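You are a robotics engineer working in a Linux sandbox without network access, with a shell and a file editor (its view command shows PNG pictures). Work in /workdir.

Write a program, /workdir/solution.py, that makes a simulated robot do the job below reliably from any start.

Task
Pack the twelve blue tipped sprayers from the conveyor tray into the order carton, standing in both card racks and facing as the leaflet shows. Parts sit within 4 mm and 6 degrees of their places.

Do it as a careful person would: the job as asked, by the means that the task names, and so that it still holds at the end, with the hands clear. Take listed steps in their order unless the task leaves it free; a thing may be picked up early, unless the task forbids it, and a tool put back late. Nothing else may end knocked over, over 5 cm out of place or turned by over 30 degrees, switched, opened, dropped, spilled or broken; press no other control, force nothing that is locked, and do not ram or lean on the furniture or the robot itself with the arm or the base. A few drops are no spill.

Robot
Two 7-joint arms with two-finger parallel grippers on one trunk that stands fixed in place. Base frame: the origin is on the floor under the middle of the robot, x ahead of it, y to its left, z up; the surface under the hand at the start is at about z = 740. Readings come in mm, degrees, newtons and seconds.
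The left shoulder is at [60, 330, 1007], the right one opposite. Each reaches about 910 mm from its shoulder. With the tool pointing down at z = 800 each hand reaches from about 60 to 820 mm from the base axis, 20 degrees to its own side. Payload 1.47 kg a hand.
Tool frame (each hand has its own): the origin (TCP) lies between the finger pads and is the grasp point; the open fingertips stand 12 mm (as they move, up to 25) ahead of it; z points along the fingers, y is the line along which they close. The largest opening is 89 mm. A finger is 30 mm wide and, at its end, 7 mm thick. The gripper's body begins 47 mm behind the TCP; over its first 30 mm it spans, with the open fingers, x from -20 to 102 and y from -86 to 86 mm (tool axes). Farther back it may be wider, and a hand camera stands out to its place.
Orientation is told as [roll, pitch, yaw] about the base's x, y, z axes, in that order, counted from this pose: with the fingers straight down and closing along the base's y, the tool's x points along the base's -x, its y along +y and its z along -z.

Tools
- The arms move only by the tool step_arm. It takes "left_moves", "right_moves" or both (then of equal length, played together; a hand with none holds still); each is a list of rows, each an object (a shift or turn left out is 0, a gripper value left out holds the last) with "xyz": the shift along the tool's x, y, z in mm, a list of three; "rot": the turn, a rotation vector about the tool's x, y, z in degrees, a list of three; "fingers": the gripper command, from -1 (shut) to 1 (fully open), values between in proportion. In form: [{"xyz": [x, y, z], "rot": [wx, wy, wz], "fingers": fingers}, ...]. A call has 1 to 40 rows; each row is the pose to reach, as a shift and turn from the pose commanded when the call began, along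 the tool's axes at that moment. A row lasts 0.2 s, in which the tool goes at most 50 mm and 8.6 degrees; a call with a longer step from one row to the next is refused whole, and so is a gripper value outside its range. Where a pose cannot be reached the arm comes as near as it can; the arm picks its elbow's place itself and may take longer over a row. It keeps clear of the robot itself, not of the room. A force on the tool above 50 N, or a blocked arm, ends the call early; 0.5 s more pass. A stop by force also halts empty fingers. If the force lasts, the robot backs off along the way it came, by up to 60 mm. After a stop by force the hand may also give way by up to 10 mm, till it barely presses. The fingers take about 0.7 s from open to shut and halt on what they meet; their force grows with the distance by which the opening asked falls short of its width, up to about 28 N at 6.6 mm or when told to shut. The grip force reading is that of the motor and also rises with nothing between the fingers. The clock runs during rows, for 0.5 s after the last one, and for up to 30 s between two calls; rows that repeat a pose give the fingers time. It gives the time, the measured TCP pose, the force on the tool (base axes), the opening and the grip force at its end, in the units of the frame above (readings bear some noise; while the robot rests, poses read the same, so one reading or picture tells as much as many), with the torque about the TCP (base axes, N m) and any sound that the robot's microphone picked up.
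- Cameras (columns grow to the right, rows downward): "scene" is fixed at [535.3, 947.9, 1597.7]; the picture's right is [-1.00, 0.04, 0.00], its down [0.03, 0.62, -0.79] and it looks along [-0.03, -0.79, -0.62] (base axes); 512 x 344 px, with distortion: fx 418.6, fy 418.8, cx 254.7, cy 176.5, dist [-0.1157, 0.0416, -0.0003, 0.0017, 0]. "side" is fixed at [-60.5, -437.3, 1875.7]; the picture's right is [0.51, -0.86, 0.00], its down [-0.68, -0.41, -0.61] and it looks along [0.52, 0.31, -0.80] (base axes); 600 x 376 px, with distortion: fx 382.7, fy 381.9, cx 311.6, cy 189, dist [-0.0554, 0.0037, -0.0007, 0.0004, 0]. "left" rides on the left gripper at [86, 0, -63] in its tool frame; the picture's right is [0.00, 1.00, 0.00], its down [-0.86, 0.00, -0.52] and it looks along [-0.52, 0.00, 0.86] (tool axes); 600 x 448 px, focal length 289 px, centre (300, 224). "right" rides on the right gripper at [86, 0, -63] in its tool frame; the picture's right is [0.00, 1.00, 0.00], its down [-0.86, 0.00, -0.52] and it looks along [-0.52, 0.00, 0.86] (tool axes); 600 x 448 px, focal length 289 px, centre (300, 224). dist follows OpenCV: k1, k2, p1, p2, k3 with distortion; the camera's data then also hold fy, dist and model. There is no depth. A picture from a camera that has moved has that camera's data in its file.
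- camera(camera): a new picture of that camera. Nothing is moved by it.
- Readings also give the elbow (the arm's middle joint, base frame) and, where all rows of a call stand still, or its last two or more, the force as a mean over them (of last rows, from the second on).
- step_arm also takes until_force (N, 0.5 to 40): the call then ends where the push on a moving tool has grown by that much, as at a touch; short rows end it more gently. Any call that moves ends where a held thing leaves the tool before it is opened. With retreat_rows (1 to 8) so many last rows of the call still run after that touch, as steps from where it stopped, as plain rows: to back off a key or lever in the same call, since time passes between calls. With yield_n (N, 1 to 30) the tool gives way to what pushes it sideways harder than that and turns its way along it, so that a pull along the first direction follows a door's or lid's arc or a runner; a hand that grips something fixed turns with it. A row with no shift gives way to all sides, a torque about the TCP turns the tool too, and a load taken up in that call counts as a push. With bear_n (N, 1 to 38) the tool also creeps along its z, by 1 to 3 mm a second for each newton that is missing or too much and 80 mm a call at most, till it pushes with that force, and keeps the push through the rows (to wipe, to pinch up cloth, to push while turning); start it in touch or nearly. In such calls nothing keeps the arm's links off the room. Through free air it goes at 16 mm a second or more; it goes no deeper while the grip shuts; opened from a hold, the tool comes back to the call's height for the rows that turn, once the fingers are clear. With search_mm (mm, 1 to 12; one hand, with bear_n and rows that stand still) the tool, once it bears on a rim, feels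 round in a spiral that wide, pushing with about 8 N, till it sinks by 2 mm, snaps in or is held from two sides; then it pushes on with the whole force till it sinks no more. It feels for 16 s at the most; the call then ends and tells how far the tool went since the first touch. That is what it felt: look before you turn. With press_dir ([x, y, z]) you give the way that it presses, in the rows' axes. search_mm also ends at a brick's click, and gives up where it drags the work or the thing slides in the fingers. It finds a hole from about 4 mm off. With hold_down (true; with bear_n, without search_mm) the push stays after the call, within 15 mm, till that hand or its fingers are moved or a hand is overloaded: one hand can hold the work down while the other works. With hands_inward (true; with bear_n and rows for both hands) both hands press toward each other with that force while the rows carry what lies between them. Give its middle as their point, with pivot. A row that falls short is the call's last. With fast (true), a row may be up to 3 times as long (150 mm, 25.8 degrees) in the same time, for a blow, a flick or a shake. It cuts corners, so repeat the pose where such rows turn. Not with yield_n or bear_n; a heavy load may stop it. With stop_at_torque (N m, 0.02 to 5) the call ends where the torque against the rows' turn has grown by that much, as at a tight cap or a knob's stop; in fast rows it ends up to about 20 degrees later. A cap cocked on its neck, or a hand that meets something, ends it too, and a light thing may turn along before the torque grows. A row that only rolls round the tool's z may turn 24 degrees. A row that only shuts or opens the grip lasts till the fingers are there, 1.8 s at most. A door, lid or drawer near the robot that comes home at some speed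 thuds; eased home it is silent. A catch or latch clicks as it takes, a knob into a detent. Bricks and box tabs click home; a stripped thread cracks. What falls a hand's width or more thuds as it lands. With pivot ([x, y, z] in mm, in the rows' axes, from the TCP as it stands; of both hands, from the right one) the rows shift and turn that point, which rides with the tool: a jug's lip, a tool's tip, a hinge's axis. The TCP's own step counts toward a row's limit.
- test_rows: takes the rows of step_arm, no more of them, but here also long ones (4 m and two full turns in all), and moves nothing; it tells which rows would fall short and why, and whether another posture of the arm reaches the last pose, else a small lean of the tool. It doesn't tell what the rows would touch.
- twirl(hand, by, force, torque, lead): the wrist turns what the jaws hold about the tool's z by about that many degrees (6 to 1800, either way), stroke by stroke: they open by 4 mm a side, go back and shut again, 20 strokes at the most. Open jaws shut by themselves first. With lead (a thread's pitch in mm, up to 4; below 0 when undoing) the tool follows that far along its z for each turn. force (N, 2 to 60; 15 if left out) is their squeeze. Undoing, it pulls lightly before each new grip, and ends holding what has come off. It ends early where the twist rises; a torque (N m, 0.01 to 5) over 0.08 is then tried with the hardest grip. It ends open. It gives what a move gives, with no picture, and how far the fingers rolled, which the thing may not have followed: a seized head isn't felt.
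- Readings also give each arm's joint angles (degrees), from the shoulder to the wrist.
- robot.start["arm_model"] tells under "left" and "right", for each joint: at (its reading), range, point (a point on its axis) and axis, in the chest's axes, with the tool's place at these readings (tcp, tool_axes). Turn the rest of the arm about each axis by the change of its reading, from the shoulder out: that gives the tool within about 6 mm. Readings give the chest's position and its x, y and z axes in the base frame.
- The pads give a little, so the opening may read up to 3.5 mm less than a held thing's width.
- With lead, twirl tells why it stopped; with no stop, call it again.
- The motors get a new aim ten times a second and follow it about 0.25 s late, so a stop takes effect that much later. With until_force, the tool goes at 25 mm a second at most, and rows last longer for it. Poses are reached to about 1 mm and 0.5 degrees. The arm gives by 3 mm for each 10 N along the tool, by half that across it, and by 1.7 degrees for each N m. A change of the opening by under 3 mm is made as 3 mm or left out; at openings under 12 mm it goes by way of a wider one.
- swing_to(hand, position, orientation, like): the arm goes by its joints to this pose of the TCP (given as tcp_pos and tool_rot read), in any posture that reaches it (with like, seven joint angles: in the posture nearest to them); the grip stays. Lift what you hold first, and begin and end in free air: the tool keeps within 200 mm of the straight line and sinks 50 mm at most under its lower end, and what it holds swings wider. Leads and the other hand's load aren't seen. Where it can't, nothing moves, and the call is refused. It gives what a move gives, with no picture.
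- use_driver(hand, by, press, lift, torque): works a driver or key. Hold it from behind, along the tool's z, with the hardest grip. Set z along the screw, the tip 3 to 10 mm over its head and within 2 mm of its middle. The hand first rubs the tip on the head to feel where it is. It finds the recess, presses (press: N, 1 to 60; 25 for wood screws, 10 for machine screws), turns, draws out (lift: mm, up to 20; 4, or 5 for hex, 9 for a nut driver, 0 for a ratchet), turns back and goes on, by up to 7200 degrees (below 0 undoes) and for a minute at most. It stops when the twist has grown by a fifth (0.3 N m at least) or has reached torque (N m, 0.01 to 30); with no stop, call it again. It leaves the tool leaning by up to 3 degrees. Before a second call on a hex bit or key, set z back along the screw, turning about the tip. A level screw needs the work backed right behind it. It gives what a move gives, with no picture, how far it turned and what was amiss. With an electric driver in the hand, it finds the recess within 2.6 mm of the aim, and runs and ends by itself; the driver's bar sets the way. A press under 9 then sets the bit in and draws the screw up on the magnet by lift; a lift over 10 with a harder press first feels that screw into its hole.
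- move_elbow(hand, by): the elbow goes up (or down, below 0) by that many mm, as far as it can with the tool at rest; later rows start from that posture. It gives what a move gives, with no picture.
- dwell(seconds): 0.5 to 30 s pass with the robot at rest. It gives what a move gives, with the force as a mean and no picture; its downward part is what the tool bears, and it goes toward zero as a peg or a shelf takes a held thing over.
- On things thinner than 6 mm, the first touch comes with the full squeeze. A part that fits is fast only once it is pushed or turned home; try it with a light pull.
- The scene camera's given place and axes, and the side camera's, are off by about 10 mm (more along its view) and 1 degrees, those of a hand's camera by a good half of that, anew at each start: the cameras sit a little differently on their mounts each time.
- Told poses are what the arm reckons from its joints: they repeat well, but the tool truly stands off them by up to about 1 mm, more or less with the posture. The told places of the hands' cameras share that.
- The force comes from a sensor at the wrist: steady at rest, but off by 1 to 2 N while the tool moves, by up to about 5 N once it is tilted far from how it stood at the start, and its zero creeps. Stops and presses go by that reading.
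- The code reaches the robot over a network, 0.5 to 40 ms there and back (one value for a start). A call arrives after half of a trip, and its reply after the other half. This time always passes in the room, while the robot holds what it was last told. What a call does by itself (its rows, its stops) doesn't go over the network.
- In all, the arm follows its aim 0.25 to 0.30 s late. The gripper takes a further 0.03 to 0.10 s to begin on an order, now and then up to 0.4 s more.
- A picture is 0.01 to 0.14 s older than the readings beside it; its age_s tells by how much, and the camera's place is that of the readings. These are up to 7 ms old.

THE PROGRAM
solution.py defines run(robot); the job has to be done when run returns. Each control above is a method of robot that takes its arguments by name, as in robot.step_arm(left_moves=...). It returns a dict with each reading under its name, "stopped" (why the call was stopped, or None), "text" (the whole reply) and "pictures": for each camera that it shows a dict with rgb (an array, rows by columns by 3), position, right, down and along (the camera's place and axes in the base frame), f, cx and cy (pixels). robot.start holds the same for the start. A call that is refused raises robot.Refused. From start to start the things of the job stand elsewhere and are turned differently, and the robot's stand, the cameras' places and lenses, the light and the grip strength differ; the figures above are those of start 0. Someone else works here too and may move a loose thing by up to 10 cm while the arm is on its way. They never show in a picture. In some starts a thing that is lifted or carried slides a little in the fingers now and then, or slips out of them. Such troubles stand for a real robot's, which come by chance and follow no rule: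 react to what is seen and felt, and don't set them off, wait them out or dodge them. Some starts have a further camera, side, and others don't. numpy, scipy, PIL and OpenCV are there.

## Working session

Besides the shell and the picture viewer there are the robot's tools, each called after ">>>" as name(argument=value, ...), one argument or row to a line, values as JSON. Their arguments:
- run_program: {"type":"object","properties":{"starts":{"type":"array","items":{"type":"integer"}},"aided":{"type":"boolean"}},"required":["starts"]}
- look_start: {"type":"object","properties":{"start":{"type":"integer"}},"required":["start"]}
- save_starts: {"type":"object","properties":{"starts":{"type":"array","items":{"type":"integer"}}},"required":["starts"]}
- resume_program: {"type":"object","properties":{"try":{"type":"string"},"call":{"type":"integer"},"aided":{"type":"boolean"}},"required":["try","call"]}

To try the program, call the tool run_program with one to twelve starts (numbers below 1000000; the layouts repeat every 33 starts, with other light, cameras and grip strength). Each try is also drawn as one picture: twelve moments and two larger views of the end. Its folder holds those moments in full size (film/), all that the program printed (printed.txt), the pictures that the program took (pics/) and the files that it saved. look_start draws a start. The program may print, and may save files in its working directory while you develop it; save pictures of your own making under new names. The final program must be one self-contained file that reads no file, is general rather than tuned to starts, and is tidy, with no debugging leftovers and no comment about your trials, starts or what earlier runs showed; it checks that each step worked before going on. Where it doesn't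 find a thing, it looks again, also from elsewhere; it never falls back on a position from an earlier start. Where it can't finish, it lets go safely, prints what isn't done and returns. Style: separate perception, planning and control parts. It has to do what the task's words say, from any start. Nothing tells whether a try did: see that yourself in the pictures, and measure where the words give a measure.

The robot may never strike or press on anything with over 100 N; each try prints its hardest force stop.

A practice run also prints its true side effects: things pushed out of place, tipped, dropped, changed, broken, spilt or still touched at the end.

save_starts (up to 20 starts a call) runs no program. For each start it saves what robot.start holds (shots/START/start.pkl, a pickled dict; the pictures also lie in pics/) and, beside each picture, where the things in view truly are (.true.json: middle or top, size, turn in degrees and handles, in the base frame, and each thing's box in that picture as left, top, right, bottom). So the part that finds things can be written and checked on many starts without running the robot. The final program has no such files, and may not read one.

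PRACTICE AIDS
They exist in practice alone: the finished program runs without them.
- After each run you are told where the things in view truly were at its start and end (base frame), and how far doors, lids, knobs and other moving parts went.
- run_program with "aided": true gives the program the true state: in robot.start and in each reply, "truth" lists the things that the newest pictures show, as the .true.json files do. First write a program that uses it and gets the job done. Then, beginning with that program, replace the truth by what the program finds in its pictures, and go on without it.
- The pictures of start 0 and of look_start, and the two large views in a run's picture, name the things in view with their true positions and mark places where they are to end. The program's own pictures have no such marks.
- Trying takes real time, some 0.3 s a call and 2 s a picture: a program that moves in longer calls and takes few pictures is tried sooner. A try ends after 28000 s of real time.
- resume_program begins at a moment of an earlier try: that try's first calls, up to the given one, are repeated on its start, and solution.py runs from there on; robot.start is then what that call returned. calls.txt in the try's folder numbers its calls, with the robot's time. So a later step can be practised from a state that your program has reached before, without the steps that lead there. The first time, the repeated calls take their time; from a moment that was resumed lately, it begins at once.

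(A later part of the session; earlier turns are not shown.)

```bash
cd /workdir && cat src/d_plan.py
```

```text
# ======================================================================================
# Planning
# ======================================================================================

class Trouble(Exception):
    """A step did not work."""


class Dropped(Trouble):
    """The held thing has left the fingers."""


REACH = 643.0
FINGERS_DOWN = np.diag([1.0, -1.0, -1.0, 1.0])


def hand_pose(heading, lean):
    """Fingers down, the camera toward the heading, and the wrist leaning away from the camera."""
    return turn("z", heading) @ turn("y", -lean) @ FINGERS_DOWN


HOME = {"left": (shift(440, 450, 1100) @ hand_pose(-90, 25), [0, -5, -10, 105, 25, 75, -95]),
        "right": (shift(440, -470, 1100) @ hand_pose(90, 25), [0, -5, 10, 105, 25, 75, -95])}


# ---- Paths and reach ----------------------------------------------------------------

def straight_path(corners, step):
    """Poses on straight lines through the corners, at most `step` mm, and as many degrees up to 8, apart."""
    path = corners[:1]
    for start, end in zip(corners, corners[1:]):
        count = int(max(1, *np.ceil(gap(start, end) / (step, min(step, 8.0)))))
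        path += [between(start, end, k / count) for k in range(1, count + 1)]
    return path


def nearest_on_path(path, pose):
    points = []
    for start, end in zip(path, path[1:]):
        along = end[:3, 3] - start[:3, 3]
        share = (pose[:3, 3] - start[:3, 3]) @ along / max(along @ along, 1e-9)
        points.append(between(start, end, np.clip(share, 0, 1)))
    return min(points, key=lambda point: gap(point, pose).sum())


def stretch(hand, tool):
    """How far upper arm and forearm have to span for this pose of the tool."""
    axis = tool[:3, 2]
    wrist = tool[:3, 3] - 247 * axis - SHOULDER[hand]
    along = wrist @ axis
    return np.hypot(np.sqrt(wrist @ wrist - along ** 2) - 76, along)


def wrist_turn(hand, tool):
    """The angle from the way out from the shoulder to the camera's side of the hand; it must stay within 165."""
    outward = tool[:2, 3] - SHOULDER[hand][:2]
    return wrap(yaw_of(tool) - np.degrees(np.arctan2(outward[1], outward[0])))


def turn_outward(hand, start, end):
    """A corner, if one is needed, that makes the wrist turn the way round that it can."""
    angle = wrist_turn(hand, end) - wrist_turn(hand, start)
    if abs(angle) < 140:
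        return []
    corner = turn("z", angle / 2) @ start
    corner[:3, 3] = (start[:3, 3] + end[:3, 3]) / 2
    return [within_reach(hand, corner)]


def within_reach(hand, tool):
    """The pose, moved level toward the shoulder as far as the reach demands."""
    inward = unit(np.append(SHOULDER[hand][:2] - tool[:2, 3], 0))
    for distance in range(0, 400, 4):
        if stretch(hand, shift(*distance * inward) @ tool) <= REACH:
            return shift(*distance * inward) @ tool
    raise Trouble("a pose is out of reach")


def aloft(tool):
    """The right tool's pose, raised so far that a rack that it holds in any way is clear of the carton."""
    return within_reach("right", shift(0, 0, 1060 - tool[2, 3]) @ tool)


def least_tilt(hand, tools, start=0.0):
    """The smallest tilt toward the robot, from the start on, at which all of tools(tilt) are within reach."""
    for tilt in np.arange(start, 40, 0.5):
        if all(stretch(hand, tool) <= REACH for tool in tools(tilt)):
            return tilt
    raise Trouble("a place is out of reach")


def tipped(pose, tilt, pivot):
    """The pose, tipped toward the robot about a point."""
    return shift(*pivot) @ turn("y", -tilt) @ inverse(shift(*pivot)) @ pose


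def ring(radius, count):
    """Level shifts all around a place."""
    angles = np.radians(np.arange(count) * 360 / count)
    return [shift(radius * np.cos(angle), radius * np.sin(angle), 0) for angle in angles]


# ---- Views --------------------------------------------------------------------------

def viewpoint(hand, x, y, z, heading, lean=25):
    """The tool's pose that brings the camera to a place, or as near to it as the arm reaches.

    The heading counts toward the other arm's side.
    """
    turned = hand_pose(heading if hand == "right" else -heading, lean)
    return within_reach(hand, shift(*np.array([x, y, z]) - carry(turned, CAMERA_IN_TOOL[:3, 3])) @ turned)


def survey_points(hand, x, y, z):
    """Views of one spot from several sides and heights, as needed to find a camera's mount."""
    side = 1 if hand == "right" else -1
    views = ((0, 0, 0, 90, 25), (-50, -40, -30, 45, 32), (30, 0, -90, 0, 12), (-60, 30, 0, -35, 25),
             (-20, -70, -50, 20, 25), (0, 50, -40, 105, 10), (0, 0, -100, 85, 25))
    return [viewpoint(hand, x + dx, y + side * dy, z + dz, heading, lean) for dx, dy, dz, heading, lean in views]


# ---- Racks --------------------------------------------------------------------------

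TAB_GRIP_HEIGHT = 44.0
TAB_NIP_HEIGHT = 78.0            # with the thin fingertips alone, which fit between two sprayers
TAB_WIDTHS = (2.0, 7.0)
RACK_CARRY_HEIGHT = 164.0        # over its place in the carton


def slot_of(carton, index):
    """The place of the left or the right rack."""
    return carton @ shift(0, (1, -1)[index] * RACK_SLOT_Y, RACK_HEIGHT)


def rack_error(rack, slot):
    """How far a rack's holes are from their places at the most."""
    return np.linalg.norm(carry(rack, HOLES) - carry(slot, HOLES), axis=1).max()


def rack_grip(rack, grip, tilt):
    return tipped(rack @ grip, tilt, (rack @ grip)[:3, 3])


def plan_rack_grip(rack, height, goals):
    """How to hold a rack that is to pass these poses: the tool's pose in its frame, and the tilt to get at it."""
    plans = []
    for heading, lean in itertools.product((90, -90), (0, 8, 16, 24)):
        grip = shift(0, 0, height + lean / 6) @ hand_pose(heading, lean)
        if abs(wrist_turn("right", rack @ grip)) > 150:
            continue
        if any(stretch("right", goal @ grip) > REACH for goal in goals):
            continue
        with contextlib.suppress(Trouble):
            tilt = least_tilt("right", lambda t: [shift(0, 0, up) @ rack_grip(rack, grip, t) for up in (0, 45)])
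            plans.append((tilt + lean / 20 + (heading < 0), grip, tilt))
    if not plans:
        raise Trouble("a rack is out of reach")
    return min(plans, key=lambda plan: plan[0])[1:]


# ---- Racks that have tumbled --------------------------------------------------------

def filled(*boxes):
    """Points all through boxes that are given by two corners."""
    return np.array([point for box in boxes for point in itertools.product(
        *(np.linspace(low, high, int((high - low) / 16) + 2) for low, high in zip(*box)))])


HAND_POINTS = filled(((-15, -45, -47), (15, 45, FINGERTIPS[2])), ((-20, -70, -77), (102, 70, -47)),
                     ((-45, -48, -110), (102, 48, -77)), ((-48, -48, -290), (48, 48, -110)))
RACK_BOXES = (((-RACK_HALF[0], -RACK_HALF[1], -RACK_HEIGHT), (*RACK_HALF, 0)),
              ((-8, -RACK_HALF[1], 0), (8, RACK_HALF[1], TAB_HEIGHT)))
# In the carton's frame: its four walls with their flaps, the tray beside it and the table.
SURROUNDINGS = (((-182, -119, 0), (-160, 119, 146)), ((160, -119, 0), (182, 119, 146)),
                ((-182, -119, 0), (182, -97, 146)), ((-182, 97, 0), (182, 119, 146)),
                ((-250, 150, 0), (250, 700, 175)), ((-900, -900, -200), (900, 900, -6)))


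def stands_level(rack, carton):
    """Whether a rack stands on its feet, on the table or on the carton's floor."""
    return tilt_of(rack) < 7 and abs(rack[2, 3] - carton[2, 3] - RACK_HEIGHT) < 14


def clearance(points, obstacles):
    """How far points stay from obstacles, each a frame and a box in it."""
    places = ((carry(inverse(frame), points), box) for frame, box in obstacles)
    return min(np.maximum(low - local, local - high).max(axis=1).min() for local, (low, high) in places)


def awkwardness(tool, obstacles):
    """How badly the right hand can take this pose."""
    room, lean = clearance(carry(tool, HAND_POINTS), obstacles), tilt_of(tool @ FINGERS_DOWN)
    if room < 3 or lean > 80 or abs(wrist_turn("right", tool)) > 150 or stretch("right", tool) > REACH:
        return np.inf
    return 2 * max(0.0, 20 - room) + (lean / 15) ** 2


def on_edge(rack, roll):
    """A standing rack's pose, tipped about one of its feet."""
    foot = shift(0, -np.sign(roll) * RACK_HALF[1], -RACK_HEIGHT)
    return rack @ foot @ turn("x", roll) @ inverse(foot)


def ways_out(rack, carton):
    """Ways to free a rack, as offsets. A foot may lie under a flap, so it goes toward its tab first if it can."""
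    up = np.array([0.0, 0.0, 1.0])
    along = unit(np.append(rack[:2, 2], max(rack[2, 2], 0.3)))
    room = clearance(carry(rack, filled(RACK_BOXES[1])) + 40 * along, [(carton, box) for box in SURROUNDINGS])
    return [[20 * first, 40 * first] + [40 * first + rise * up for rise in (20, 45, 80)]
            for first in ([along, up] if room > 5 else [up, along / 2])]


def plan_righting(rack, carton, others, spots):
    """How to stand a tumbled rack up on one of the spots: the grip, and the tool's poses to take and to leave it.

    The hand may leave a part of the turn to the rack, which drops onto its other foot when it is let go.
    """
    obstacles = [(carton, box) for box in SURROUNDINGS] + list(itertools.product(others, RACK_BOXES))
    body = filled(RACK_BOXES[0]) + [0, 0, 40]
    goals = [on_edge(spot, roll) for spot in spots for roll in span(32, 16)]
    goals = [goal for goal in goals if clearance(carry(goal, body), obstacles) > 20]
    plans = []
    for heading, slant in itertools.product((90, -90), span(105, 15)):
        pinch = shift(-27 * np.clip(slant / 45, -1, 1), 0, TAB_GRIP_HEIGHT - abs(slant) / 9)
        grip = turn("z", heading) @ pinch @ hand_pose(0, slant)
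        for tilt in (0, 4, 8, 14, 20):
            tool = rack_grip(rack, grip, tilt)
            cost = 2 * tilt + max(awkwardness(tool @ shift(0, 0, -back), obstacles) for back in (0, 50))
            if cost < np.inf:
                plans += [(cost + awkwardness(goal @ grip, obstacles) + tilt_of(goal) / 3, grip, tool, goal @ grip)
                          for goal in goals]
                break
    cost, *plan = min(plans, key=lambda plan: plan[0], default=[np.inf])
    if cost == np.inf:
        raise Trouble("a tumbled rack cannot be got at")
    return plan


# ---- Sprayers -----------------------------------------------------------------------

Place = collections.namedtuple("Place", "rack hole heading")

# The far half with the tips to the left, then the near half. No sprayer stands behind the one being set.
PLACES = ([Place(rack, hole, 90) for hole in (5, 4, 3) for rack in (0, 1)]
          + [Place(rack, hole, -90) for hole in (2, 1, 0) for rack in (1, 0)])
# The left hand takes every sprayer from the tray. Those for the far half it hands on by way of this place.
RELAY = Place(0, 1, 0)

SPRAYER_GRIP = shift(-7, 0, 58) @ hand_pose(0, 25)
HEAD_WIDTHS = (24.0, 33.0)
OVER_HEAD = 44.0                 # so far the hand rises until the fingers are clear of a head
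SNUG, ROOMY = 1.8, 5.5           # play beside a head, in the carton and in the tray
CARRY_TIP_Z = 935.0
WALL_TILT = 2.0                  # keeps the outer finger off the carton's end wall


def seat_of(rack, place):
    return rack @ upright(*HOLES[place.hole] - [0, 0, RECESS_DEPTH], place.heading)


def wall_tilt(place):
    return {0: -WALL_TILT, len(HOLES) - 1: WALL_TILT}.get(place.hole, 0.0)


def rack_under(slot, sprayers):
    """The pose of the rack in this slot, judged by the sprayers that stand in it."""
    along = np.array([HOLES[place.hole, 0] for place in sprayers])
    off = np.array([(inverse(slot) @ pose)[:2, 3] - HOLES[place.hole, :2] for place, pose in sprayers.items()])
    slope, middle = stats.siegelslopes(off[:, 1], along)
    return slot @ upright(np.median(off[:, 0]), middle, 0, np.degrees(slope))


def sits_right(sprayer, seat, leniency=1.0):
    error = inverse(seat) @ sprayer
    off = np.linalg.norm((carry(error, HEAD_MIDDLE) - HEAD_MIDDLE)[:2])
    return max(off / SEATED_WITHIN, abs(yaw_of(error)) / 3.5) < leniency


def between_fingers(held):
    """A sprayer's pose in the tool's frame, as it is when the shut fingers have centred and aligned its head."""
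    slid = SPRAYER_GRIP @ held
    x, _, z = carry(slid, HEAD_MIDDLE)
    pitch = np.degrees(np.arctan2(-slid[2, 0], slid[0, 0]))
    return inverse(SPRAYER_GRIP) @ shift(x, 0, z) @ turn("y", pitch) @ inverse(shift(*HEAD_MIDDLE))


def astride(sprayer, grip, tilt):
    """The tool's pose with the tips of the tilted, open fingers on either side of an upright sprayer's head."""
    tool = sprayer @ grip
    return shift(-np.clip(tilt / WALL_TILT, -1, 1)) @ tipped(tool, tilt, carry(tool, FINGERTIPS))


def opening_astride(tilt, play):
    return 2 * HEAD[:, 1].max() + 21 * abs(np.sin(np.radians(tilt))) + 2 * play


class Passage:
    """A sprayer's way into or out of its hole, tipped toward the robot no more than walls and reach demand."""

    def __init__(self, hand, seat, held=inverse(SPRAYER_GRIP), tilt=0.0):
        self.hand, self.seat, self.grip = hand, seat, inverse(held)
        self.tilt = least_tilt(hand, lambda t: [shift(0, 0, up) @ astride(seat, self.grip, t) for up in (0, OVER_HEAD)],
                               tilt)

    def seated(self, tilt):
        """The sprayer on the edge of its collar, which leans clear of the recess's rim."""
        edge = self.seat[:3, 3] - [np.sign(tilt) * COLLAR_RADIUS, 0, 0]
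        return shift(0.6 * RECESS_DEPTH * np.tan(np.radians(tilt))) @ tipped(self.seat, tilt, edge)

    def tool(self, lift):
        """The tool's pose with the sprayer drawn up along its tube by so much."""
        def tool(tilt):
            return self.seated(tilt) @ shift(0, 0, lift) @ self.grip

        return tool(least_tilt(self.hand, lambda tilt: [tool(tilt)], self.tilt))

    def aloft(self, tip_z):
        """The tool's pose with the tube's tip at this height right over the hole."""
        tip = np.append(self.seat[:2, 3], tip_z)

        def tool(tilt):
            return tipped(upright(*tip + [0, 0, TUBE_LENGTH], yaw_of(self.seat)), tilt, tip) @ self.grip

        return tool(least_tilt(self.hand, lambda tilt: [tool(tilt)]))

    def lift_at(self, tool):
        """How far the sprayer is from being seated at this pose of the tool."""
        return (inverse(self.seated(self.tilt)) @ tool @ inverse(self.grip))[2, 3]
```

```bash
cd /workdir && cat src/b_vision.py
```

```text
# ======================================================================================
# Perception: pictures and outlines
# ======================================================================================

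def sample(image, pixels):
    """Values of an image between its pixels."""
    flat = (pixels.reshape(-1, 2) - 0.5).astype(np.float32)
    padded = np.pad(flat, ((0, -len(flat) % 1024 or 1024), (0, 0))).reshape(-1, 1024, 2)
    values = cv2.remap(image, padded, None, cv2.INTER_LINEAR, borderMode=cv2.BORDER_REPLICATE)
    return values.reshape((-1,) + image.shape[2:])[:len(flat)].reshape(pixels.shape[:-1] + image.shape[2:])


def ramp(values, low, high):
    return np.clip((values - low) / (high - low), 0, 1)


def boxed(low, high):
    """A box as the planes (normal, offset) that bound it."""
    return np.vstack([np.c_[np.eye(3), high], np.c_[-np.eye(3), -np.asarray(low, float)]])


def hidden_by(solids, points, eye):
    """Which points lie behind one of these convex solids, seen from the eye."""
    solids = np.asarray(solids)
    outside = np.einsum("spk,nk->nsp", solids[..., :3], points) - solids[..., 3]
    closing = np.einsum("spk,nk->nsp", solids[..., :3], unit(eye - points))
    crossing = -outside / np.where(np.abs(closing) < 1e-9, 1e-9, closing)
    enter = np.where(closing <= -1e-9, crossing, 0.0).max(axis=2)
    leave = np.where(closing > -1e-9, crossing, np.inf).min(axis=2)
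    far = np.linalg.norm(eye - points, axis=1)[:, None]
    return (np.minimum(leave, far) - np.maximum(enter, 0.0) > 0.5).any(axis=1)


def told_pose(picture):
    """Where the robot reckons that the camera was."""
    pose = shift(*picture["position"])
    axes = np.column_stack([picture["right"], picture["down"], picture["along"]])
    pose[:3, :3] = Rotation.from_matrix(axes).as_matrix()
    return pose


class View:
    """One picture of a hand camera. `mount` is the camera's true place against its told one."""

    def __init__(self, picture, mount, opening):
        self.told = told_pose(picture)
        self.tool = self.told @ inverse(CAMERA_IN_TOOL)
        self.mount = mount
        self.opening = opening
        self.focal = picture["f"]
        self.centre = np.array([picture["cx"], picture["cy"]], float)
        rgb = cv2.GaussianBlur(np.asarray(picture["rgb"], np.float32), (0, 0), 0.6)
        self.size = np.array(rgb.shape[1::-1])
        red, green, blue = cv2.split(rgb)
        light = np.log(rgb.mean(axis=2) + 15)
        self.layers = {"colour": rgb / 255, "light": light, "seam": light, "blue": (blue - (red + green) / 2) / 255}
        self.blue = (ramp((blue - np.maximum(red, green)) / (blue + 12), 0.22, 0.34)
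                     * ramp((red - green) / (blue + 12), -0.16, -0.08))
        self.white = (ramp(rgb.min(axis=2), 60, 130) * (1 - self.blue)
                      * ramp((blue - np.maximum(red, green)) / (blue + 12), -0.2, -0.08))

    @property
    def camera(self):
        return self.told @ self.mount

    def pixels(self, points):
        """Where points that are given in the camera's frame show."""
        return points[..., :2] / np.maximum(points[..., 2:], 1.0) * self.focal + self.centre

    def project(self, points):
        return self.pixels(carry(inverse(self.camera), points))

    def inside(self, pixels, margin=3):
        return ((pixels > margin) & (pixels < self.size - margin)).all(axis=-1)

    def behind_fingers(self, points):
        half = self.opening / 2 + 1.5
        solids = []
        for side in (1, -1):
            for x, outer, z in ((16, 14, (-26, 19)), (15, 36, (-60, -13))):
                low, high = sorted((side * half, side * (half + outer)))
                solids.append(boxed([-x, low, z[0]], [x, high, z[1]]))
        to_tool = inverse(self.tool)
        return hidden_by(solids, carry(to_tool, points), (to_tool @ self.camera)[:3, 3])

    def shows(self, points):
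        return self.inside(self.project(points)) & ~self.behind_fingers(points)

    def from_above(self, image, xs, ys, z):
        """An image as it would look from straight above, if all lay at the height z."""
        grid = np.stack(np.broadcast_arrays(xs[:, None], ys[None, :], z), axis=-1)
        pixels = self.project(grid.reshape(-1, 3)).reshape(len(xs), len(ys), 2)
        return sample(image, pixels), self.inside(pixels)


class Outline:
    """Points on the edges of a thing, in its own frame, as one view may show them.

    `sides` point to the side of each edge where the layer is higher. The layer "colour" takes any
    change of colour as an edge, and "seam" a thin dark line.
    """
    WEAKEST = {"light": 0.06, "blue": 0.05, "colour": 0.05, "seam": 0.03}

    def __init__(self, view, layer, points, tangents, sides):
        self.view, self.layer = view, layer
        self.points, self.tangents, self.sides = points, tangents, sides
        self.normals = self.marks = self.found = None

    def keep(self, chosen):
        return Outline(self.view, self.layer, self.points[chosen], self.tangents[chosen], self.sides[chosen])

    def in_picture(self, to_camera):
        """Pixels of the points, and the edges' normals there."""
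        pixels, ahead, beside = (self.view.pixels(carry(to_camera, self.points + step))
                                 for step in (0.0, self.tangents, self.sides))
        normals = unit(ahead - pixels)[..., ::-1] * [1, -1]
        flip = np.where((normals * (beside - pixels)).sum(axis=-1) < 0, -1, 1)
        return pixels, normals * flip[..., None]

    def strength(self, before, middle, after):
        if self.layer == "seam":
            return (before + after) / 2 - middle
        return np.linalg.norm(after - before, axis=-1) / np.sqrt(2) if self.layer == "colour" else after - before

    def contrast(self, to_cameras, width):
        """For each of many poses, how well each point lies on an edge, from -1 to 1."""
        pixels, normals = self.in_picture(to_cameras)
        image = self.view.layers[self.layer]
        edge = self.strength(*(sample(image, pixels + k * width * normals) for k in (-1, 0, 1)))
        return np.clip(edge / (4 * self.WEAKEST[self.layer]), -1, 1) * self.view.inside(pixels)

    def search(self, to_camera, reach):
        """Marks the strongest edge within `reach` pixels of each point."""
        pixels, self.normals = self.in_picture(to_camera)
        steps = span(reach + 1.5, 0.5)
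        line = pixels[:, None] + steps[:, None] * self.normals[:, None]
        along = self.normals[:, None, ::-1] * [1, -1]
        profile = sum(sample(self.view.layers[self.layer], line + k * along) for k in (-1, 0, 1)) / 3
        edge = self.strength(profile[:, :-4], profile[:, 2:-2], profile[:, 4:])
        steps = steps[2:-2]
        peak = (edge[:, 1:-1] >= edge[:, :-2]) & (edge[:, 1:-1] > edge[:, 2:])
        worth = peak * edge[:, 1:-1] / (1 + (steps[1:-1] / reach) ** 2)
        rows, best = np.arange(len(edge)), worth.argmax(axis=1) + 1
        before, top, after = (edge[rows, best + k] for k in (-1, 0, 1))
        fine = np.clip((before - after) / np.minimum(before - 2 * top + after, -1e-9) / 2, -1, 1)
        self.marks = pixels + (steps[best] + fine / 2)[:, None] * self.normals
        self.found = peak[rows, best - 1] & (top > self.WEAKEST[self.layer]) & self.view.inside(self.marks)

    def misses(self, to_camera):
        """Distances in pixels between the points and their marks."""
        return ((self.view.pixels(carry(to_camera, self.points)) - self.marks) * self.normals).sum(axis=1)


def solve_marks(outlines, to_cameras, values, spread, scale, rounds=3):
    """Robust least squares: the values for which to_cameras(values) lays the outlines on their marks.

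    `spread` is how far each value is expected to lie from zero. Also gives the share of points that fit.
    """
    def misses(trial):
        return np.concatenate([outline.misses(pose) for outline, pose in zip(outlines, to_cameras(trial))])

    found = np.concatenate([outline.found for outline in outlines])
    prior = np.diag(1 / np.square(spread))
    for _ in range(rounds):
        now = misses(values)
        slope = np.column_stack([(misses(values + 0.01 * step) - now) / 0.01 for step in np.eye(len(values))])
        weighted = slope.T * found / (1 + (now / scale) ** 2) * 4
        values = values - np.linalg.solve(weighted @ slope + prior, weighted @ now + prior @ values)
    return values, np.mean(found & (np.abs(misses(values)) < 0.8))


def fit_pose(outlines, guess, spread, reaches, pivot=(0, 0, 0)):
    """Lays the outlines of one thing on the pictures' edges. Gives its pose and the share that fits.

    `spread` is the guess's uncertainty along and about the thing's own axes through the pivot.
    """
    outlines = [outline for outline in outlines if len(outline.points)]
    if sum(len(outline.points) for outline in outlines) < 12:
        return guess, 0.0
    before, after = guess @ shift(*pivot), inverse(shift(*pivot))
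    cameras = [inverse(outline.view.camera) @ before for outline in outlines]

    def to_cameras(trial):
        step = twist(trial) @ after
        return [camera @ step for camera in cameras]

    values, share = np.zeros(6), 0.0
    for reach in reaches:
        for outline, pose in zip(outlines, to_cameras(values)):
            outline.search(pose, reach)
        values, share = solve_marks(outlines, to_cameras, values, np.maximum(spread, 1e-3), max(0.35, reach / 4))
    return before @ twist(values) @ after, share


def peaks(score, least, apart):
    """Indices of the local maxima of a map, best first."""
    rows, columns = np.nonzero((score >= least) & (score == ndimage.maximum_filter(score, apart)))
    order = np.argsort(-score[rows, columns])
    return rows[order], columns[order]


def line_points(start, end, step, margin=1.0):
    """Evenly spaced points on a line, and its direction at each."""
    start, end = np.asarray(start, float), np.asarray(end, float)
    length = np.linalg.norm(end - start)
    count = max(1, int(round((length - 2 * margin) / step)))
    places = margin + (np.arange(count) + 0.5) / count * (length - 2 * margin)
    direction = (end - start) / length
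    return start + places[:, None] * direction, np.tile(direction, (count, 1))


# ======================================================================================
# Perception: racks, carton and the cameras' mounts
# ======================================================================================

ON_A_LEVEL = (5, 5, 0, 0, 0, 3)


def hole_outline(view, rack, holes=range(6)):
    """The rims of a rack's recesses, as far as the view shows them."""
    angles = np.radians(np.arange(0, 360, 10))
    out = np.column_stack([np.cos(angles), np.sin(angles), 0 * angles])
    sides = np.tile(out, (len(holes), 1))
    points = np.repeat(HOLES[list(holes)], len(out), axis=0) + RECESS_RADIUS * sides
    outline = Outline(view, "light", points, np.cross([0, 0, 1], sides), sides)
    tab = boxed([-3, -RACK_HALF[1], 0], [3, RACK_HALF[1], TAB_HEIGHT + 2])
    eye = (inverse(rack) @ view.camera)[:3, 3]
    return outline.keep(view.shows(carry(rack, points)) & ~hidden_by([tab], points, eye))


def holes_matched(outline, rack, least=20):
    """The holes of whose rims most of the visible points, and at least so many, lie on their marks."""
    fits = outline.found & (np.abs(outline.misses(inverse(outline.view.camera) @ rack)) < 0.8)
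    owners = np.abs(outline.points[:, :1] - HOLES[:, 0]).argmin(axis=1)
    fitting, visible = (np.bincount(chosen, minlength=len(HOLES)) for chosen in (owners[fits], owners))
    return [int(hole) for hole in np.flatnonzero(fitting >= np.maximum(least, 0.55 * visible))]


def find_holes(view, deck_z):
    """Middles of the dark round recesses that the view shows at this height."""
    xs, ys = np.arange(250, 1000, 2.0), np.arange(-900, 500, 2.0)
    light, seen = view.from_above(view.layers["light"], xs, ys, deck_z)
    radius = np.hypot(*np.meshgrid(span(24, 2), span(24, 2)))
    means, variance = [], 0.002
    for low, high in ((9, 14), (19, 23)):
        ring = ((radius >= low) & (radius <= high)).astype(np.float32)
        ring /= ring.sum()
        means.append(cv2.filter2D(light, -1, ring))
        variance = variance + cv2.filter2D(light * light, -1, ring) - means[-1] ** 2
    score = (means[1] - means[0]) / np.sqrt(np.maximum(variance, 0.002))
    rows, columns = peaks(score * ndimage.minimum_filter(seen, 15), 0.9, 15)
    return np.column_stack([xs[rows], ys[columns]])[:40]


def match_holes(holes, deck_z):
    """The rack pose that explains most of the holes, and which holes these are."""
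    best, pose, used = 0.0, None, []
    for i, j in itertools.permutations(range(len(holes)), 2):
        seen = holes[j] - holes[i]
        for a, b in ((0, 5), (0, 4), (1, 4), (0, 3)):
            model = (HOLES[b] - HOLES[a])[:2]
            if abs(np.hypot(*seen) / np.hypot(*model) - 1) > 0.06:
                continue
            yaw = np.degrees(np.arctan2(seen[1], seen[0]) - np.arctan2(model[1], model[0]))
            trial = upright(*(holes[i] + holes[j]) / 2, deck_z, yaw) @ shift(*-(HOLES[a] + HOLES[b]) / 2)
            distances = np.linalg.norm(carry(trial, HOLES)[:, None, :2] - holes, axis=2)
            near = distances.min(axis=1) < 8
            worth = near.sum() - distances.min(axis=1)[near].mean() / 10
            if near.sum() >= 4 and worth > best:
                best, pose, used = worth, trial, distances.argmin(axis=1)[near]
    return pose, used


def find_racks(view, deck_z, spread=ON_A_LEVEL):
    """Poses and outlines of the empty racks whose decks lie at this height."""
    holes, racks = find_holes(view, deck_z), []
    while True:
        guess, used = match_holes(holes, deck_z)
        if guess is None:
            return racks
        holes = np.delete(holes, used, axis=0)
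        guess = upright(*guess[:3, 3], wrap(yaw_of(guess), 180))
        outline = hole_outline(view, guess)
        pose, share = fit_pose([outline], guess, spread, (5, 4, 2.5, 1.5, 1.5))
        if share > 0.5 and len(holes_matched(outline, pose)) >= 4:
            racks.append((pose, outline))


def refit_rack(view, rack, hole, holes, hidden=None):
    """A standing rack's pose, measured anew for one hole on some empty ones, and which of these were seen.

    hidden(points) tells which points lie behind something else.
    """
    outline = hole_outline(view, rack, holes)
    if hidden is not None:
        outline = outline.keep(~hidden(carry(rack, outline.points)))
    if len(outline.points) < 12:
        return rack, []
    poses = varied(rack, (0, 0, 0), xs=span(7, 0.5), ys=span(7, 0.5))
    guess = poses[outline.contrast(inverse(view.camera) @ poses, 1.5).mean(axis=1).argmax()]
    pose, _ = fit_pose([outline], guess, (3, 3, 0, 0, 0, 0.2), (2, 1.5, 1.5), HOLES[hole])
    return pose, holes_matched(outline, pose, 12)


def rack_is_at(view, rack):
    pose, seen = refit_rack(view, rack, 2, range(len(HOLES)))
    return len(seen) >= 3 and flat_distance(pose, rack) < 4


def fit_held_rack(view, expected):
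    """The pose of the rack whose tab is between the fingers, or None."""
    pinch = (0, 0, TAB_HEIGHT - 8)
    poses = varied(expected, pinch, xs=span(2, 2), ys=span(16, 2), zs=np.arange(-15, 7, 3), rolls=span(8, 4))
    contrast = hole_outline(view, expected).keep(slice(None, None, 2)).contrast(inverse(view.camera) @ poses, 3)
    for guess in poses[np.argsort(-contrast.sum(axis=1))[:3]]:
        outline = hole_outline(view, guess)
        pose, share = fit_pose([outline], guess, (1, 5, 5, 4, 1, 1), (6, 4, 3, 2, 2), pinch)
        if share > 0.4:
            return pose
    return None


def find_mount(views, deck_z):
    """A hand camera's true place against its told one, from racks seen from several sides."""
    racks, outlines, owners = [], [], []
    for view in views:
        for pose, outline in find_racks(view, deck_z, (8, 8, 8, 1, 1, 3)):
            known = [k for k, rack in enumerate(racks)
                     if flat_distance(rack, pose) < 45 and abs(wrap(yaw_of(rack) - yaw_of(pose))) < 5]
            if not known:
                racks.append(upright(*pose[:2, 3], deck_z, yaw_of(pose)))
            owners.append(known[0] if known else len(racks) - 1)
            outlines.append(outline)
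    if not owners or np.bincount(owners).max() < 4:
        return None

    # Unknown are the mount, what the arm is off by in each view, and where the racks stand.
    def to_cameras(values):
        mount, *errors = map(twist, values[:6 + 6 * len(views)].reshape(-1, 6))
        backs = {view: inverse(view.tool @ error @ inverse(view.tool) @ view.told @ mount)
                 for view, error in zip(views, errors)}
        poses = [rack @ upright(x, y, 0, yaw)
                 for rack, (x, y, yaw) in zip(racks, values[-3 * len(racks):].reshape(-1, 3))]
        return [backs[outline.view] @ poses[k] for outline, k in zip(outlines, owners)]

    spread = np.array([5] * 3 + [0.6] * 3 + ([0.5] * 3 + [0.2] * 3) * len(views) + [20, 20, 3] * len(racks))
    values, share = np.zeros(len(spread)), 0.0
    for scale in (10, 3, 1, 0.6):
        values, share = solve_marks(outlines, to_cameras, values, spread, scale)
    return twist(values[:6]) if share > 0.55 else None


def carton_outlines(view, step):
    """The lines along the carton's rim."""
    outlines = []
    for layer, *walls in CARTON_RIM:
        parts = []
        for axis, side in itertools.product((0, 1), (1, -1)):
            out, reach = side * np.eye(3)[axis], np.eye(3)[1 - axis] * CARTON_HALF[1 - axis]
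            middle = out * walls[axis][0] + [0, 0, walls[axis][1]]
            points, tangents = line_points(middle - reach, middle + reach, step * CARTON_HALF[1 - axis], 10)
            parts.append((points, tangents, np.tile(out, (len(points), 1))))
        outlines.append(Outline(view, layer, *map(np.vstack, zip(*parts))))
    return outlines


def spot_carton(view, near, reach, step):
    """The place within this reach of a pose where the carton's rim fits best."""
    poses = varied(shift(*near[:2, 3], CARTON_FLOOR_Z), (0, 0, 0), xs=span(reach, step), ys=span(reach, step))
    to_cameras = inverse(view.camera) @ poses
    return poses[sum(outline.contrast(to_cameras, 1.5).sum(axis=1) for outline in carton_outlines(view, 0.3)).argmax()]


def fit_carton(view, near):
    """The carton's pose from a view from right above it, or None."""
    guess = spot_carton(view, near, 20, 1)
    outlines = [outline.keep(view.shows(carry(guess, outline.points))) for outline in carton_outlines(view, 0.08)]
    pose, share = fit_pose(outlines, guess, (3, 3, 2, 0, 0, 1), (2.5, 2, 1.5, 1.5))
    return upright(*pose[:2, 3], CARTON_FLOOR_Z, yaw_of(pose)) if share > 0.7 else None



# ======================================================================================
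# Perception: racks that have tumbled
# ======================================================================================

def dark_ovals(view):
    """Middles and longest radii, in pixels, of the picture's dark oval patches."""
    depth = cv2.morphologyEx(view.layers["light"], cv2.MORPH_BLACKHAT, np.ones((61, 61), np.uint8))
    ovals = []
    for level in np.arange(0.1, 0.9, 0.07):
        contours, _ = cv2.findContours((depth > level).astype(np.uint8), cv2.RETR_LIST, cv2.CHAIN_APPROX_NONE)
        for contour in (contour for contour in contours if 24 < len(contour) < 260):
            middle, axes, _ = cv2.fitEllipse(contour)
            filled = cv2.contourArea(contour) / max(np.pi / 4 * np.prod(axes), 1)
            radius = max(axes) / 2
            if (abs(filled - 1) < 0.07 and 6 < radius < 3 * min(axes)
                    and all(np.hypot(*np.subtract(middle, oval[:2])) > 0.5 * oval[2] for oval in ovals)):
                ovals.append((*np.add(middle, 0.5), radius))
    return np.reshape(ovals, (-1, 3))


def hole_rows(view):
    """The ends, in the base frame, of rows of three ovals that are spaced and sized like a rack's recesses."""
    ovals, rows = dark_ovals(view), []
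    rays = np.c_[(ovals[:, :2] - view.centre) / view.focal, np.ones(len(ovals))]
    for i, k in itertools.combinations(range(len(ovals)), 2):
        way = ovals[k, :2] - ovals[i, :2]
        length = np.hypot(*way)
        if not 1.6 < length / (ovals[i, 2] + ovals[k, 2]) < 4:
            continue
        along, beside = np.array([way, way[::-1] * [1, -1]]) @ (ovals[:, :2] - ovals[i, :2]).T / length ** 2
        for share in along[(np.abs(along - 0.5) < 0.1) & (np.abs(beside) < 0.04)]:
            # The middle one halves the row, and the half that shows longer is the nearer one.
            ends = np.array([(1 - share) * rays[i], share * rays[k]])
            rows.append(carry(view.camera, ends * (HOLES[2, 0] - HOLES[0, 0]) / np.linalg.norm(ends[1] - ends[0])))
    return rows


def racks_on_row(view, start, end):
    """Poses of a rack whose first three holes lie between these points. One view leaves two rolls open."""
    along = unit(end - start)
    across = unit(np.cross(view.camera[:3, 3] - start, along))
    facing = shift(*(start + end) / 2)
    facing[:3, :3] = np.column_stack([along, across, np.cross(along, across)])
    facing = facing @ inverse(shift(*HOLES[1]))
    outline = hole_outline(view, facing, (0, 1, 2))
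    for side in (1, -1):
        poses = varied(facing, HOLES[1], rolls=side * np.arange(5, 75, 5))
        pose = poses[outline.contrast(inverse(view.camera) @ poses, 2).sum(axis=1).argmax()]
        pose, share = fit_pose([outline], pose, (3, 3, 10, 10, 8, 2), (3, 2, 1.5), HOLES[1])
        if share > 0.5:
            yield fit_pose([hole_outline(view, pose)], pose, (3, 3, 10, 10, 5, 2), (6, 4, 3, 2, 1.5), HOLES[1])[0]


def find_any_racks(views):
    """Poses of the racks whose holes these views show, however they stand or lie."""
    guesses = [pose for view in views for row in hole_rows(view) for ends in (row, row[::-1])
               for pose in racks_on_row(view, *ends)]
    found = []
    for guess in guesses:
        outlines = [hole_outline(view, guess) for view in views
                    if unit(view.camera[:3, 3] - guess[:3, 3]) @ guess[:3, 2] > 0.25]
        pose, share = fit_pose(outlines, guess, (5, 5, 5, 5, 2, 2), (5, 3, 2, 1.5))
        matched = [holes_matched(outline, pose) for outline in outlines if share and len(outline.points)]
        if len(set().union(*matched)) >= 4:
            found.append((sum(map(len, matched)), pose if pose[0, 0] > 0 else pose @ turn("z", 180)))
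    racks = []
    for _, pose in sorted(found, key=lambda entry: -entry[0]):
        if all(gap(pose, rack)[0] > 60 for rack in racks):
            racks.append(pose)
    return racks[:2]
```

```bash
cd /workdir && cat src/c_sprayer.py; cat dev/hook.py; cat dev/x_drop2.py; cat dev/sub.py
```

```text
# ======================================================================================
# Perception: sprayers
# ======================================================================================

class Loft:
    """A body made of rectangular cross sections along x: its convex pieces and its edges."""

    def __init__(self, sections):
        rings = [np.array([[x, w, top], [x, w, low], [x, -w, low], [x, -w, top]]) for x, w, low, top in sections]
        caps = np.array([[-1.0, 0, 0], [1.0, 0, 0]])
        faces = [unit(np.cross(b - a, np.roll(a, -1, axis=0) - a)) for a, b in zip(rings, rings[1:])]
        self.solids = [np.vstack([np.c_[normals, (normals * a).sum(axis=1)], np.c_[caps, [-a[0, 0], b[0, 0]]]])
                       for normals, a, b in zip(faces, rings, rings[1:])]
        edges = [(a[k], b[k], normals[k - 1], normals[k])
                 for normals, a, b in zip(faces, rings, rings[1:]) for k in range(4)]
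        around = [np.tile(caps[0], (4, 1))] + faces + [np.tile(caps[1], (4, 1))]
        edges += [(ring[k], ring[(k + 1) % 4], around[i][k], around[i + 1][k])
                  for i, ring in enumerate(rings) for k in range(4)]
        parts = []
        for start, end, first, second in edges:
            points, tangents = line_points(start, end, 1.5, 0.8)
            parts.append((points, tangents, np.tile(first, (len(points), 1)), np.tile(second, (len(points), 1))))
        self.points, self.tangents, self.first, self.second = map(np.vstack, zip(*parts))
        self.top = np.array([[x, share * np.interp(x, sections[:, 0], sections[:, 1]),
                              np.interp(x, sections[:, 0], sections[:, 3])]
                             for x in np.linspace(sections[0, 0] + 4, sections[-1, 0] - 3, 8)
                             for share in (-0.75, 0, 0.75)])

    def outline(self, view, layer, eye, up):
        """The contour as seen from the eye or, given the way up, the rim of the faces that the light falls on."""
        sight = unit(eye - self.points)
        facing = [(normals * sight).sum(axis=1) > 0 for normals in (self.first, self.second)]
        if up is not None:
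            facing = [faces & (normals @ up > 0.6) for faces, normals in zip(facing, (self.first, self.second))]
        inward = -unit(self.first + self.second)
        return Outline(view, layer, self.points, self.tangents, inward).keep(facing[0] != facing[1])


HEAD_LOFT, NOZZLE_LOFT = Loft(HEAD), Loft(NOZZLE)
HEAD_MIDDLE = (0.0, 0.0, 53.0)
GOOD_FIT = 0.55
SEATED_WITHIN = 3.2              # a head that is farther off its hole belongs to a sprayer that leans


def cross_line(view, layer, x, z, half_length, side):
    points, tangents = line_points([x, -half_length, z], [x, half_length, z], half_length / 6)
    return Outline(view, layer, points, tangents, np.tile([side, 0.0, 0.0], (len(points), 1)))


def behind_sprayer(view, pose, points):
    """Which points a sprayer's head and nozzle hide."""
    back = inverse(pose)
    return hidden_by(HEAD_LOFT.solids + NOZZLE_LOFT.solids, carry(back, points), (back @ view.camera)[:3, 3])


def sprayer_outlines(view, pose):
    """The contour of a sprayer's nozzle, the rim of its head's upper face, and the lines across them."""
    eye = (inverse(pose) @ view.camera)[:3, 3]
    front = HEAD[-1, 0]
    nozzle = NOZZLE_LOFT.outline(view, "blue", eye, None)
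    head = HEAD_LOFT.outline(view, "colour", eye, pose[2, :3])
    blue_ends = (front + 0.35, NOZZLE[0, 3]) if eye[0] > front else (front, HEAD[-1, 3])
    outlines = [nozzle.keep(nozzle.points[:, 0] > front + 1), head.keep(head.points[:, 0] < front - 0.1),
                cross_line(view, "blue", *blue_ends, NOZZLE[0, 1] - 1, 1)]
    if np.linalg.norm(eye - HEAD_MIDDLE) < 140:
        outlines += [cross_line(view, *line, -1) for line in SPRAYER_LINES]
    places = [carry(pose, outline.points + [0, 0, 0.2]) for outline in outlines]
    return [outline.keep(view.shows(points) & ~behind_sprayer(view, pose, points))
            for outline, points in zip(outlines, places)]


def sprayer_colours(view, poses):
    """For each of many poses, how blue the nozzle's top and how white the head's top is, from 0 to 1."""
    to_cameras = inverse(view.camera) @ poses
    shares = []
    for image, loft in ((view.blue, NOZZLE_LOFT), (view.white, HEAD_LOFT)):
        pixels = view.pixels(carry(to_cameras, loft.top))
        shares.append((sample(image, pixels) * view.inside(pixels)).mean(axis=-1))
    return shares


def rank_sprayers(view, poses, width):
    """Poses that are turned much alike, sorted by how well colours and edges fit."""
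    to_cameras = inverse(view.camera) @ poses
    score = sum(sprayer_colours(view, poses))
    for outline in sprayer_outlines(view, poses[len(poses) // 2]):
        if len(outline.points):
            contrast = outline.keep(slice(None, None, 2)).contrast(to_cameras, width)
            score = score + contrast.mean(axis=1) * min(1.0, len(outline.points) / 40)
    return poses[np.argsort(-score)]


def refine_sprayer(view, guess, spread):
    """A sprayer's exact pose near the guess, and how well it fits, from 0 to 1."""
    pose, _ = fit_pose(sprayer_outlines(view, guess), guess, spread, (4, 3, 2), HEAD_MIDDLE)
    pose, share = fit_pose(sprayer_outlines(view, pose), pose, spread, (2, 1.5, 1.5), HEAD_MIDDLE)
    return pose, share * (min(sprayer_colours(view, pose)) > 0.5)


def fit_sprayer(view, poses, spread, width=2.0, tries=3):
    """The best fitting pose that the most promising of these poses lead to, and how well it fits."""
    fits = [refine_sprayer(view, pose, spread) for pose in rank_sprayers(view, poses, width)[:tries]]
    return max(fits, key=lambda fit: fit[1])


def fit_upright_sprayer(view, guess, reach=8):
    poses = varied(guess, HEAD_MIDDLE, xs=span(reach, 1), ys=span(reach, 1), yaws=span(9, 3))
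    return fit_sprayer(view, poses, (3, 3, 0, 0, 0, 3))


def fit_held_sprayer(view, expected):
    """The pose of the sprayer between the fingers. It can only slide and turn in their plane."""
    fits = []
    for poses in (varied(expected, HEAD_MIDDLE, xs=span(8, 1), zs=np.arange(-16, 7, 2), pitches=span(9, 3)),
                  varied(expected, HEAD_MIDDLE, xs=span(16, 2), ys=span(1.5, 1.5), zs=np.arange(-24, 10, 3),
                         pitches=span(30, 5))):
        fits.append(fit_sprayer(view, poses, (4, 1, 4, 0.1, 4, 0.5), tries=5))
        if fits[-1][1] > 0.8:
            break
    return max(fits, key=lambda fit: fit[1])


def footed(pose, seat):
    """The pose with the same head and its foot in this hole. From above, the lean itself shows badly."""
    head = carry(pose, HEAD_MIDDLE)
    off = np.append(head[:2] - seat[:2, 3], 0)
    if np.linalg.norm(off) < SEATED_WITHIN:
        return upright(*head[:2], seat[2, 3], yaw_of(pose))
    # A collar that rests on the rim of its recess stands off to the side that it leans away from.
    lean = np.arcsin(min(0.7, (np.linalg.norm(off) + 2.5) / HEAD_MIDDLE[2]))
    foot = seat[:3, 3] - 2.5 * unit(off) + [0, 0, COLLAR_RADIUS * np.sin(lean)]
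    return twist([*foot, *np.degrees(lean) * np.cross([0, 0, 1], unit(off))]) @ turn("z", yaw_of(pose))


def fit_sprayer_in_hole(view, seat):
    """The pose of a sprayer whose tube is in this hole: upright, or else leaning or turned."""
    fits = [fit_upright_sprayer(view, seat, 6)]
    if fits[0][1] < 0.75 or flat_distance(fits[0][0], seat) > SEATED_WITHIN:
        rough = varied(seat, (0, 0, 0), rolls=span(28, 4), pitches=span(28, 4), yaws=span(40, 10))
        rough[:, 2, 3] += COLLAR_RADIUS * np.sqrt(1 - np.minimum(rough[:, 2, 2], 1) ** 2)
        rough = rough[sum(sprayer_colours(view, rough)).argmax()]
        poses = varied(rough, HEAD_MIDDLE, xs=span(7, 1), ys=span(5, 1), yaws=span(12, 4))
        fits.append(fit_sprayer(view, poses, (3, 3, 3, 4, 4, 4), tries=5))
    return max(((footed(pose, seat), share * (flat_distance(pose, seat) < 16)) for pose, share in fits),
               key=lambda fit: fit[1])


def find_upright_sprayers(view, foot_z, xs, ys):
    """Poses of the blue tipped sprayers that stand at this height within the given ranges of x and y."""
    xs, ys = np.arange(*xs, 2.0), np.arange(*ys, 2.0)
    blue, seen = view.from_above(view.blue, xs, ys, foot_z + NOZZLE[1, 3])
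    blue = cv2.GaussianBlur(blue * seen, (0, 0), 4)
    nozzle_middle = (NOZZLE[:2, 0].mean(), 0, 0)
    sprayers = []
    for row, column in zip(*peaks(blue, 0.4, 17)):
        centred = shift(xs[row], ys[column], foot_z) @ inverse(shift(*nozzle_middle))
        rough = varied(centred, nozzle_middle, xs=span(12, 3), ys=span(12, 3), yaws=np.arange(0, 360, 10))
        colours = sum(sprayer_colours(view, rough))
        yaws = np.array([yaw_of(pose) for pose in rough])
        first = colours.argmax()
        second = np.where(np.abs(wrap(yaws - yaws[first])) > 40, colours, 0).argmax()
        pose, share = max((fit_upright_sprayer(view, rough[k]) for k in (first, second)), key=lambda fit: fit[1])
        if share > GOOD_FIT and all(flat_distance(pose, other) > 25 for other in sprayers):
            sprayers.append(pose)
    return sprayers


# ---- dev hook ----
import json, sys, time, traceback
np.set_printoptions(precision=1, suppress=True, linewidth=200)
def log(*a):
    with open('log.txt', 'a') as f: print(*a, file=f)
def P6(p):
    e = Rotation.from_matrix(p[:3, :3]).as_euler('xyz', degrees=True)
    return '[%.1f %.1f %.1f | %.1f %.1f %.1f]' % (*p[:3, 3], *e)
STATE = {'n': 0, 'truth': None, 'pic': 0, 'packer': None, 'last': None}
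def callers():
    f = sys._getframe(2); names = []
    while f:
        if type(f.f_locals.get('self')).__name__ in ('Packer', 'Arm') and f.f_code.co_name not in ('call', 'play', 'work', 'insist', '__play', '__held', '__sight', '__meas'): names.append(f.f_code.co_name)
        f = f.f_back
    return names
class Spy:
    def __init__(s, robot):
        s.robot = robot; s.start = robot.start; s.Refused = robot.Refused
    def __getattr__(s, name):
        fn = getattr(s.robot, name)
        def call(**kw):
            names = callers()
            try: r = fn(**kw)
            except s.robot.Refused as e:
                log('REFUSED', name, names[:3], e); raise
            STATE['n'] += 1; STATE['last'] = r
            if r.get('truth'): STATE['truth'] = r['truth']
            hs = [h for h in ('left', 'right') if h + '_moves' in kw or kw.get('hand') == h or kw.get('camera') == h]
            extra = [x[:400].replace('the force on the tool changed by as much as was asked', 'TOUCH').replace('the commanded pose now lies on the row\'s line, as far along as', '~') for x in r['text'].split('\n') if not any(x.startswith(k) for k in ('t:', 'left_', 'right_', 'chest', 'left joints', 'right joints'))]
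            if name == 'camera':
                if hs:
                    h = hs[0]; STATE['pic'] += 1
                    pk = STATE['packer']
                    with open('pictruth.jsonl', 'a') as f:
                        print(json.dumps({'n': STATE['n'], 'hand': h, 'tag': names[:4], 'op': getattr(pk, h).opening,
                                          'mount': getattr(pk, h).mount.tolist(), 'truth': r.get('truth')}), file=f)
                log(STATE['n'], 'PIC', kw['camera'], '<'.join(names[:4]))
            else:
                for h in hs:
                    log(STATE['n'], 't%.0f' % r['t'], h[0], '<'.join(names[:3]), len(kw.get(h + '_moves', [])), r[h + '_tcp_pos'], r[h + '_tool_rot'], 'F', r[h + '_force'], 'op', r[h + '_opening'],
                        'q', np.round(r[h + '_joint angles']).astype(int).tolist(), *extra)
            return r
        return call
def true_near(name, point):
    ts = [t for t in STATE['truth'] or [] if name in t['name']]
    return min(ts, key=lambda t: np.linalg.norm(np.array(t['centre']) - point)) if ts else None
def vs_sprayer(p):
    c = carry(p, [8, 0, 0]); t = true_near('sprayer', c)
    if t is None: return ''
    return 'err %s yaw %.1f tilt %.1f/%s' % (c - t['centre'], wrap(yaw_of(p) - t['yaw']), tilt_of(p), t['tilt'])
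def vs_rack(p):
    c = carry(p, [0, 0, -5]); t = true_near('rack', c)
    if t is None: return ''
    return 'err %s yaw %.1f tilt %.1f/%s' % (c - t['centre'], wrap(yaw_of(p) - t['yaw'] - 90, 180), tilt_of(p), t['tilt'])
def spy(name, describe):
    fn = globals().get(name)
    if fn is None: return
    def wrapped(*a, **k):
        STATE['depth'] = STATE.get('depth', 0) + 1; t = time.process_time()
        try: r = fn(*a, **k)
        finally: STATE['depth'] -= 1
        if STATE['depth'] == 0:
            try: log('    >', name, '%.1fs' % (time.process_time() - t), describe(r, *a))
            except Exception as e: log('    > spy error', name, repr(e))
        return r
    globals()[name] = wrapped
def d_spr(r, *a): return '%s q %.2f %s' % (P6(r[0]), r[1], vs_sprayer(r[0]))
def d_held(r, view, expected, *a): return d_spr(r) + ' vs expected ' + P6(inverse(expected) @ r[0])
def d_rack(r, *a): return 'None' if r is None else P6(r) + ' ' + vs_rack(r)
spy('find_racks', lambda r, *a: '; '.join(d_rack(p) for p, _ in r))
spy('refit_rack', lambda r, *a: d_rack(r[0]) + str(r[1]))
spy('fit_held_rack', lambda r, v, e, *a: d_rack(r) + ('' if r is None else ' vs expected ' + P6(inverse(e) @ r)))
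spy('find_mount', lambda r, *a: 'None' if r is None else P6(r) + str(np.round(Rotation.from_matrix(r[:3, :3]).as_rotvec(degrees=True), 2).tolist()))
spy('spot_carton', lambda r, *a: P6(r))
spy('rack_is_at', lambda r, *a: r)
spy('fit_carton', lambda r, *a: ('None' if r is None else P6(r)) + str([(t['name'][13:], t.get('pivot')) for t in STATE['truth'] or [] if 'flap' in t['name']]))
spy('fit_upright_sprayer', d_spr)
spy('fit_sprayer_in_hole', d_spr)
spy('fit_held_sprayer', d_held)
spy('find_upright_sprayers', lambda r, *a: '%d\n        ' % len(r) + '\n        '.join(P6(p) + ' ' + vs_sprayer(p) for p in r))
_init = Packer.__init__
def __init(self, robot):
    _init(self, robot); STATE['packer'] = self
Packer.__init__ = __init
_trouble = Trouble.__init__
def __trouble(self, *a):
    _trouble(self, *a)
    if callers(): log('TROUBLE', type(self).__name__, *a, callers()[:4])
Trouble.__init__ = __trouble
_run = run
def run(robot):
    try: _run(Spy(robot))
    except Exception:
        log(traceback.format_exc()); print(traceback.format_exc()[-600:])
    log('END calls', STATE['n'], 'pics', STATE['pic'], 'cpu %.0f' % time.process_time())

_play = Arm.play
def __play(self, *a, **k):
    r = _play(self, *a, **k); e = as_vector(inverse(self.aim) @ self.pose)
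    if np.abs(e[:3]).max() > .8 or np.abs(e[3:]).max() > .5: log('      aim-err', e)
    return r
Arm.play = __play
_check = Packer.check_grip
def __held(self, arm, view):
    held, m = arm.held, arm.mount; r = _check(self, arm, view)
    log('    > held', 'SLID ' + P6(inverse(held) @ arm.held) if r else 'same', P6(SPRAYER_GRIP @ arm.held), 'dm %.1f' % (arm.mount[0, 3] - m[0, 3]), vs_sprayer(view.tool @ arm.held))
    return r
Packer.check_grip = __held
_sight = Packer.sight_hole
def __sight(self, arm, view, place, seat):
    r = _sight(self, arm, view, place, seat); log('    > sight', tuple(place), 'NONE' if r is seat else r[:2, 3] - seat[:2, 3]); return r
Packer.sight_hole = __sight
_meas = Packer.measure_sprayers
def __meas(self):
    r = _meas(self); log('    > measured', ' '.join('%d%d:%.1f,%.1f,%.1f' % (k.rack, k.hole, *(v - seat_of(slot_of(self.carton, k.rack), k))[:2, 3], wrap(yaw_of(v) - k.heading)) for k, v in sorted(r.items()))); return r
Packer.measure_sprayers = __meas
import os, warnings; warnings.simplefilter('ignore')
RNG = np.random.default_rng(int.from_bytes(os.urandom(4), 'little'))
spy('find_any_racks', lambda r, *a: '; '.join(d_rack(p) for p in r))
spy('plan_righting', lambda r, *a: ' '.join(P6(p @ FINGERS_DOWN) for p in r))
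_lower = Packer.lower_rack
DROPS = {0: 0, 1: 0}
def lower(self, slot, entry):
    arm = self.right
    index = int(entry > -10)
    if DROPS[index] >= 2: return _lower(self, slot, entry)
    DROPS[index] += 1
    tool = lambda x, y, h: self.rack_offset @ slot @ shift(x, y, h) @ inverse(arm.held)
    arm.move(shift(0, 0, 40) @ arm.aim, step=15)
    arm.rise(tool(0, 0, RACK_CARRY_HEIGHT)[2, 3], step=25)
    path = straight_path([arm.aim, tool(0, entry, RACK_CARRY_HEIGHT)], 30)
    y = self.carton[1, 3] + RNG.uniform(-200, -25)
    path += path[-1:] * 4
    k = next((i for i, p in enumerate(path) if p[1, 3] > y), len(path) - 3)
    rows = [{'xyz': v[:3], 'rot': v[3:], 'fingers': -1 if i < k - 1 else -0.7} for i, v in enumerate(as_vector(inverse(arm.aim) @ p).tolist() for p in path[1:])]
    arm.call(arm.robot.step_arm, right_moves=rows); arm.held = None; arm.aim = arm.pose
    log('XD drop', index, 'at y %.0f' % (y - self.carton[1, 3]))
    raise Dropped('test')
Packer.lower_rack = lower
def _run(robot):
    pk = Packer(robot)
    pk.look_around()
    ok = all(pk.insist(lambda: pk.pack_rack(index), pk.after_rack_trouble, 10) for index in (0, 1))
    log('XD result', ok, [P6(inverse(pk.carton) @ r) for r in pk.racks], P6(pk.carton))
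    print('OK' if ok else 'FAILED')
def sub(p,a,b):
    s=open(p).read(); assert s.count(a)==1,(p,a,s.count(a)); open(p,'w').write(s.replace(a,b))
def cut(p,a,b,new):
    s=open(p).read(); assert s.count(a)==1,(p,a,s.count(a)); i=s.index(a); j=s.index(b,i+1) if b else len(s); open(p,'w').write(s[:i]+new+s[j:])
H='src/a_head.py';V='src/b_vision.py';S='src/c_sprayer.py';P='src/d_plan.py';A='src/e_arm.py';J='src/f_job.py'
```

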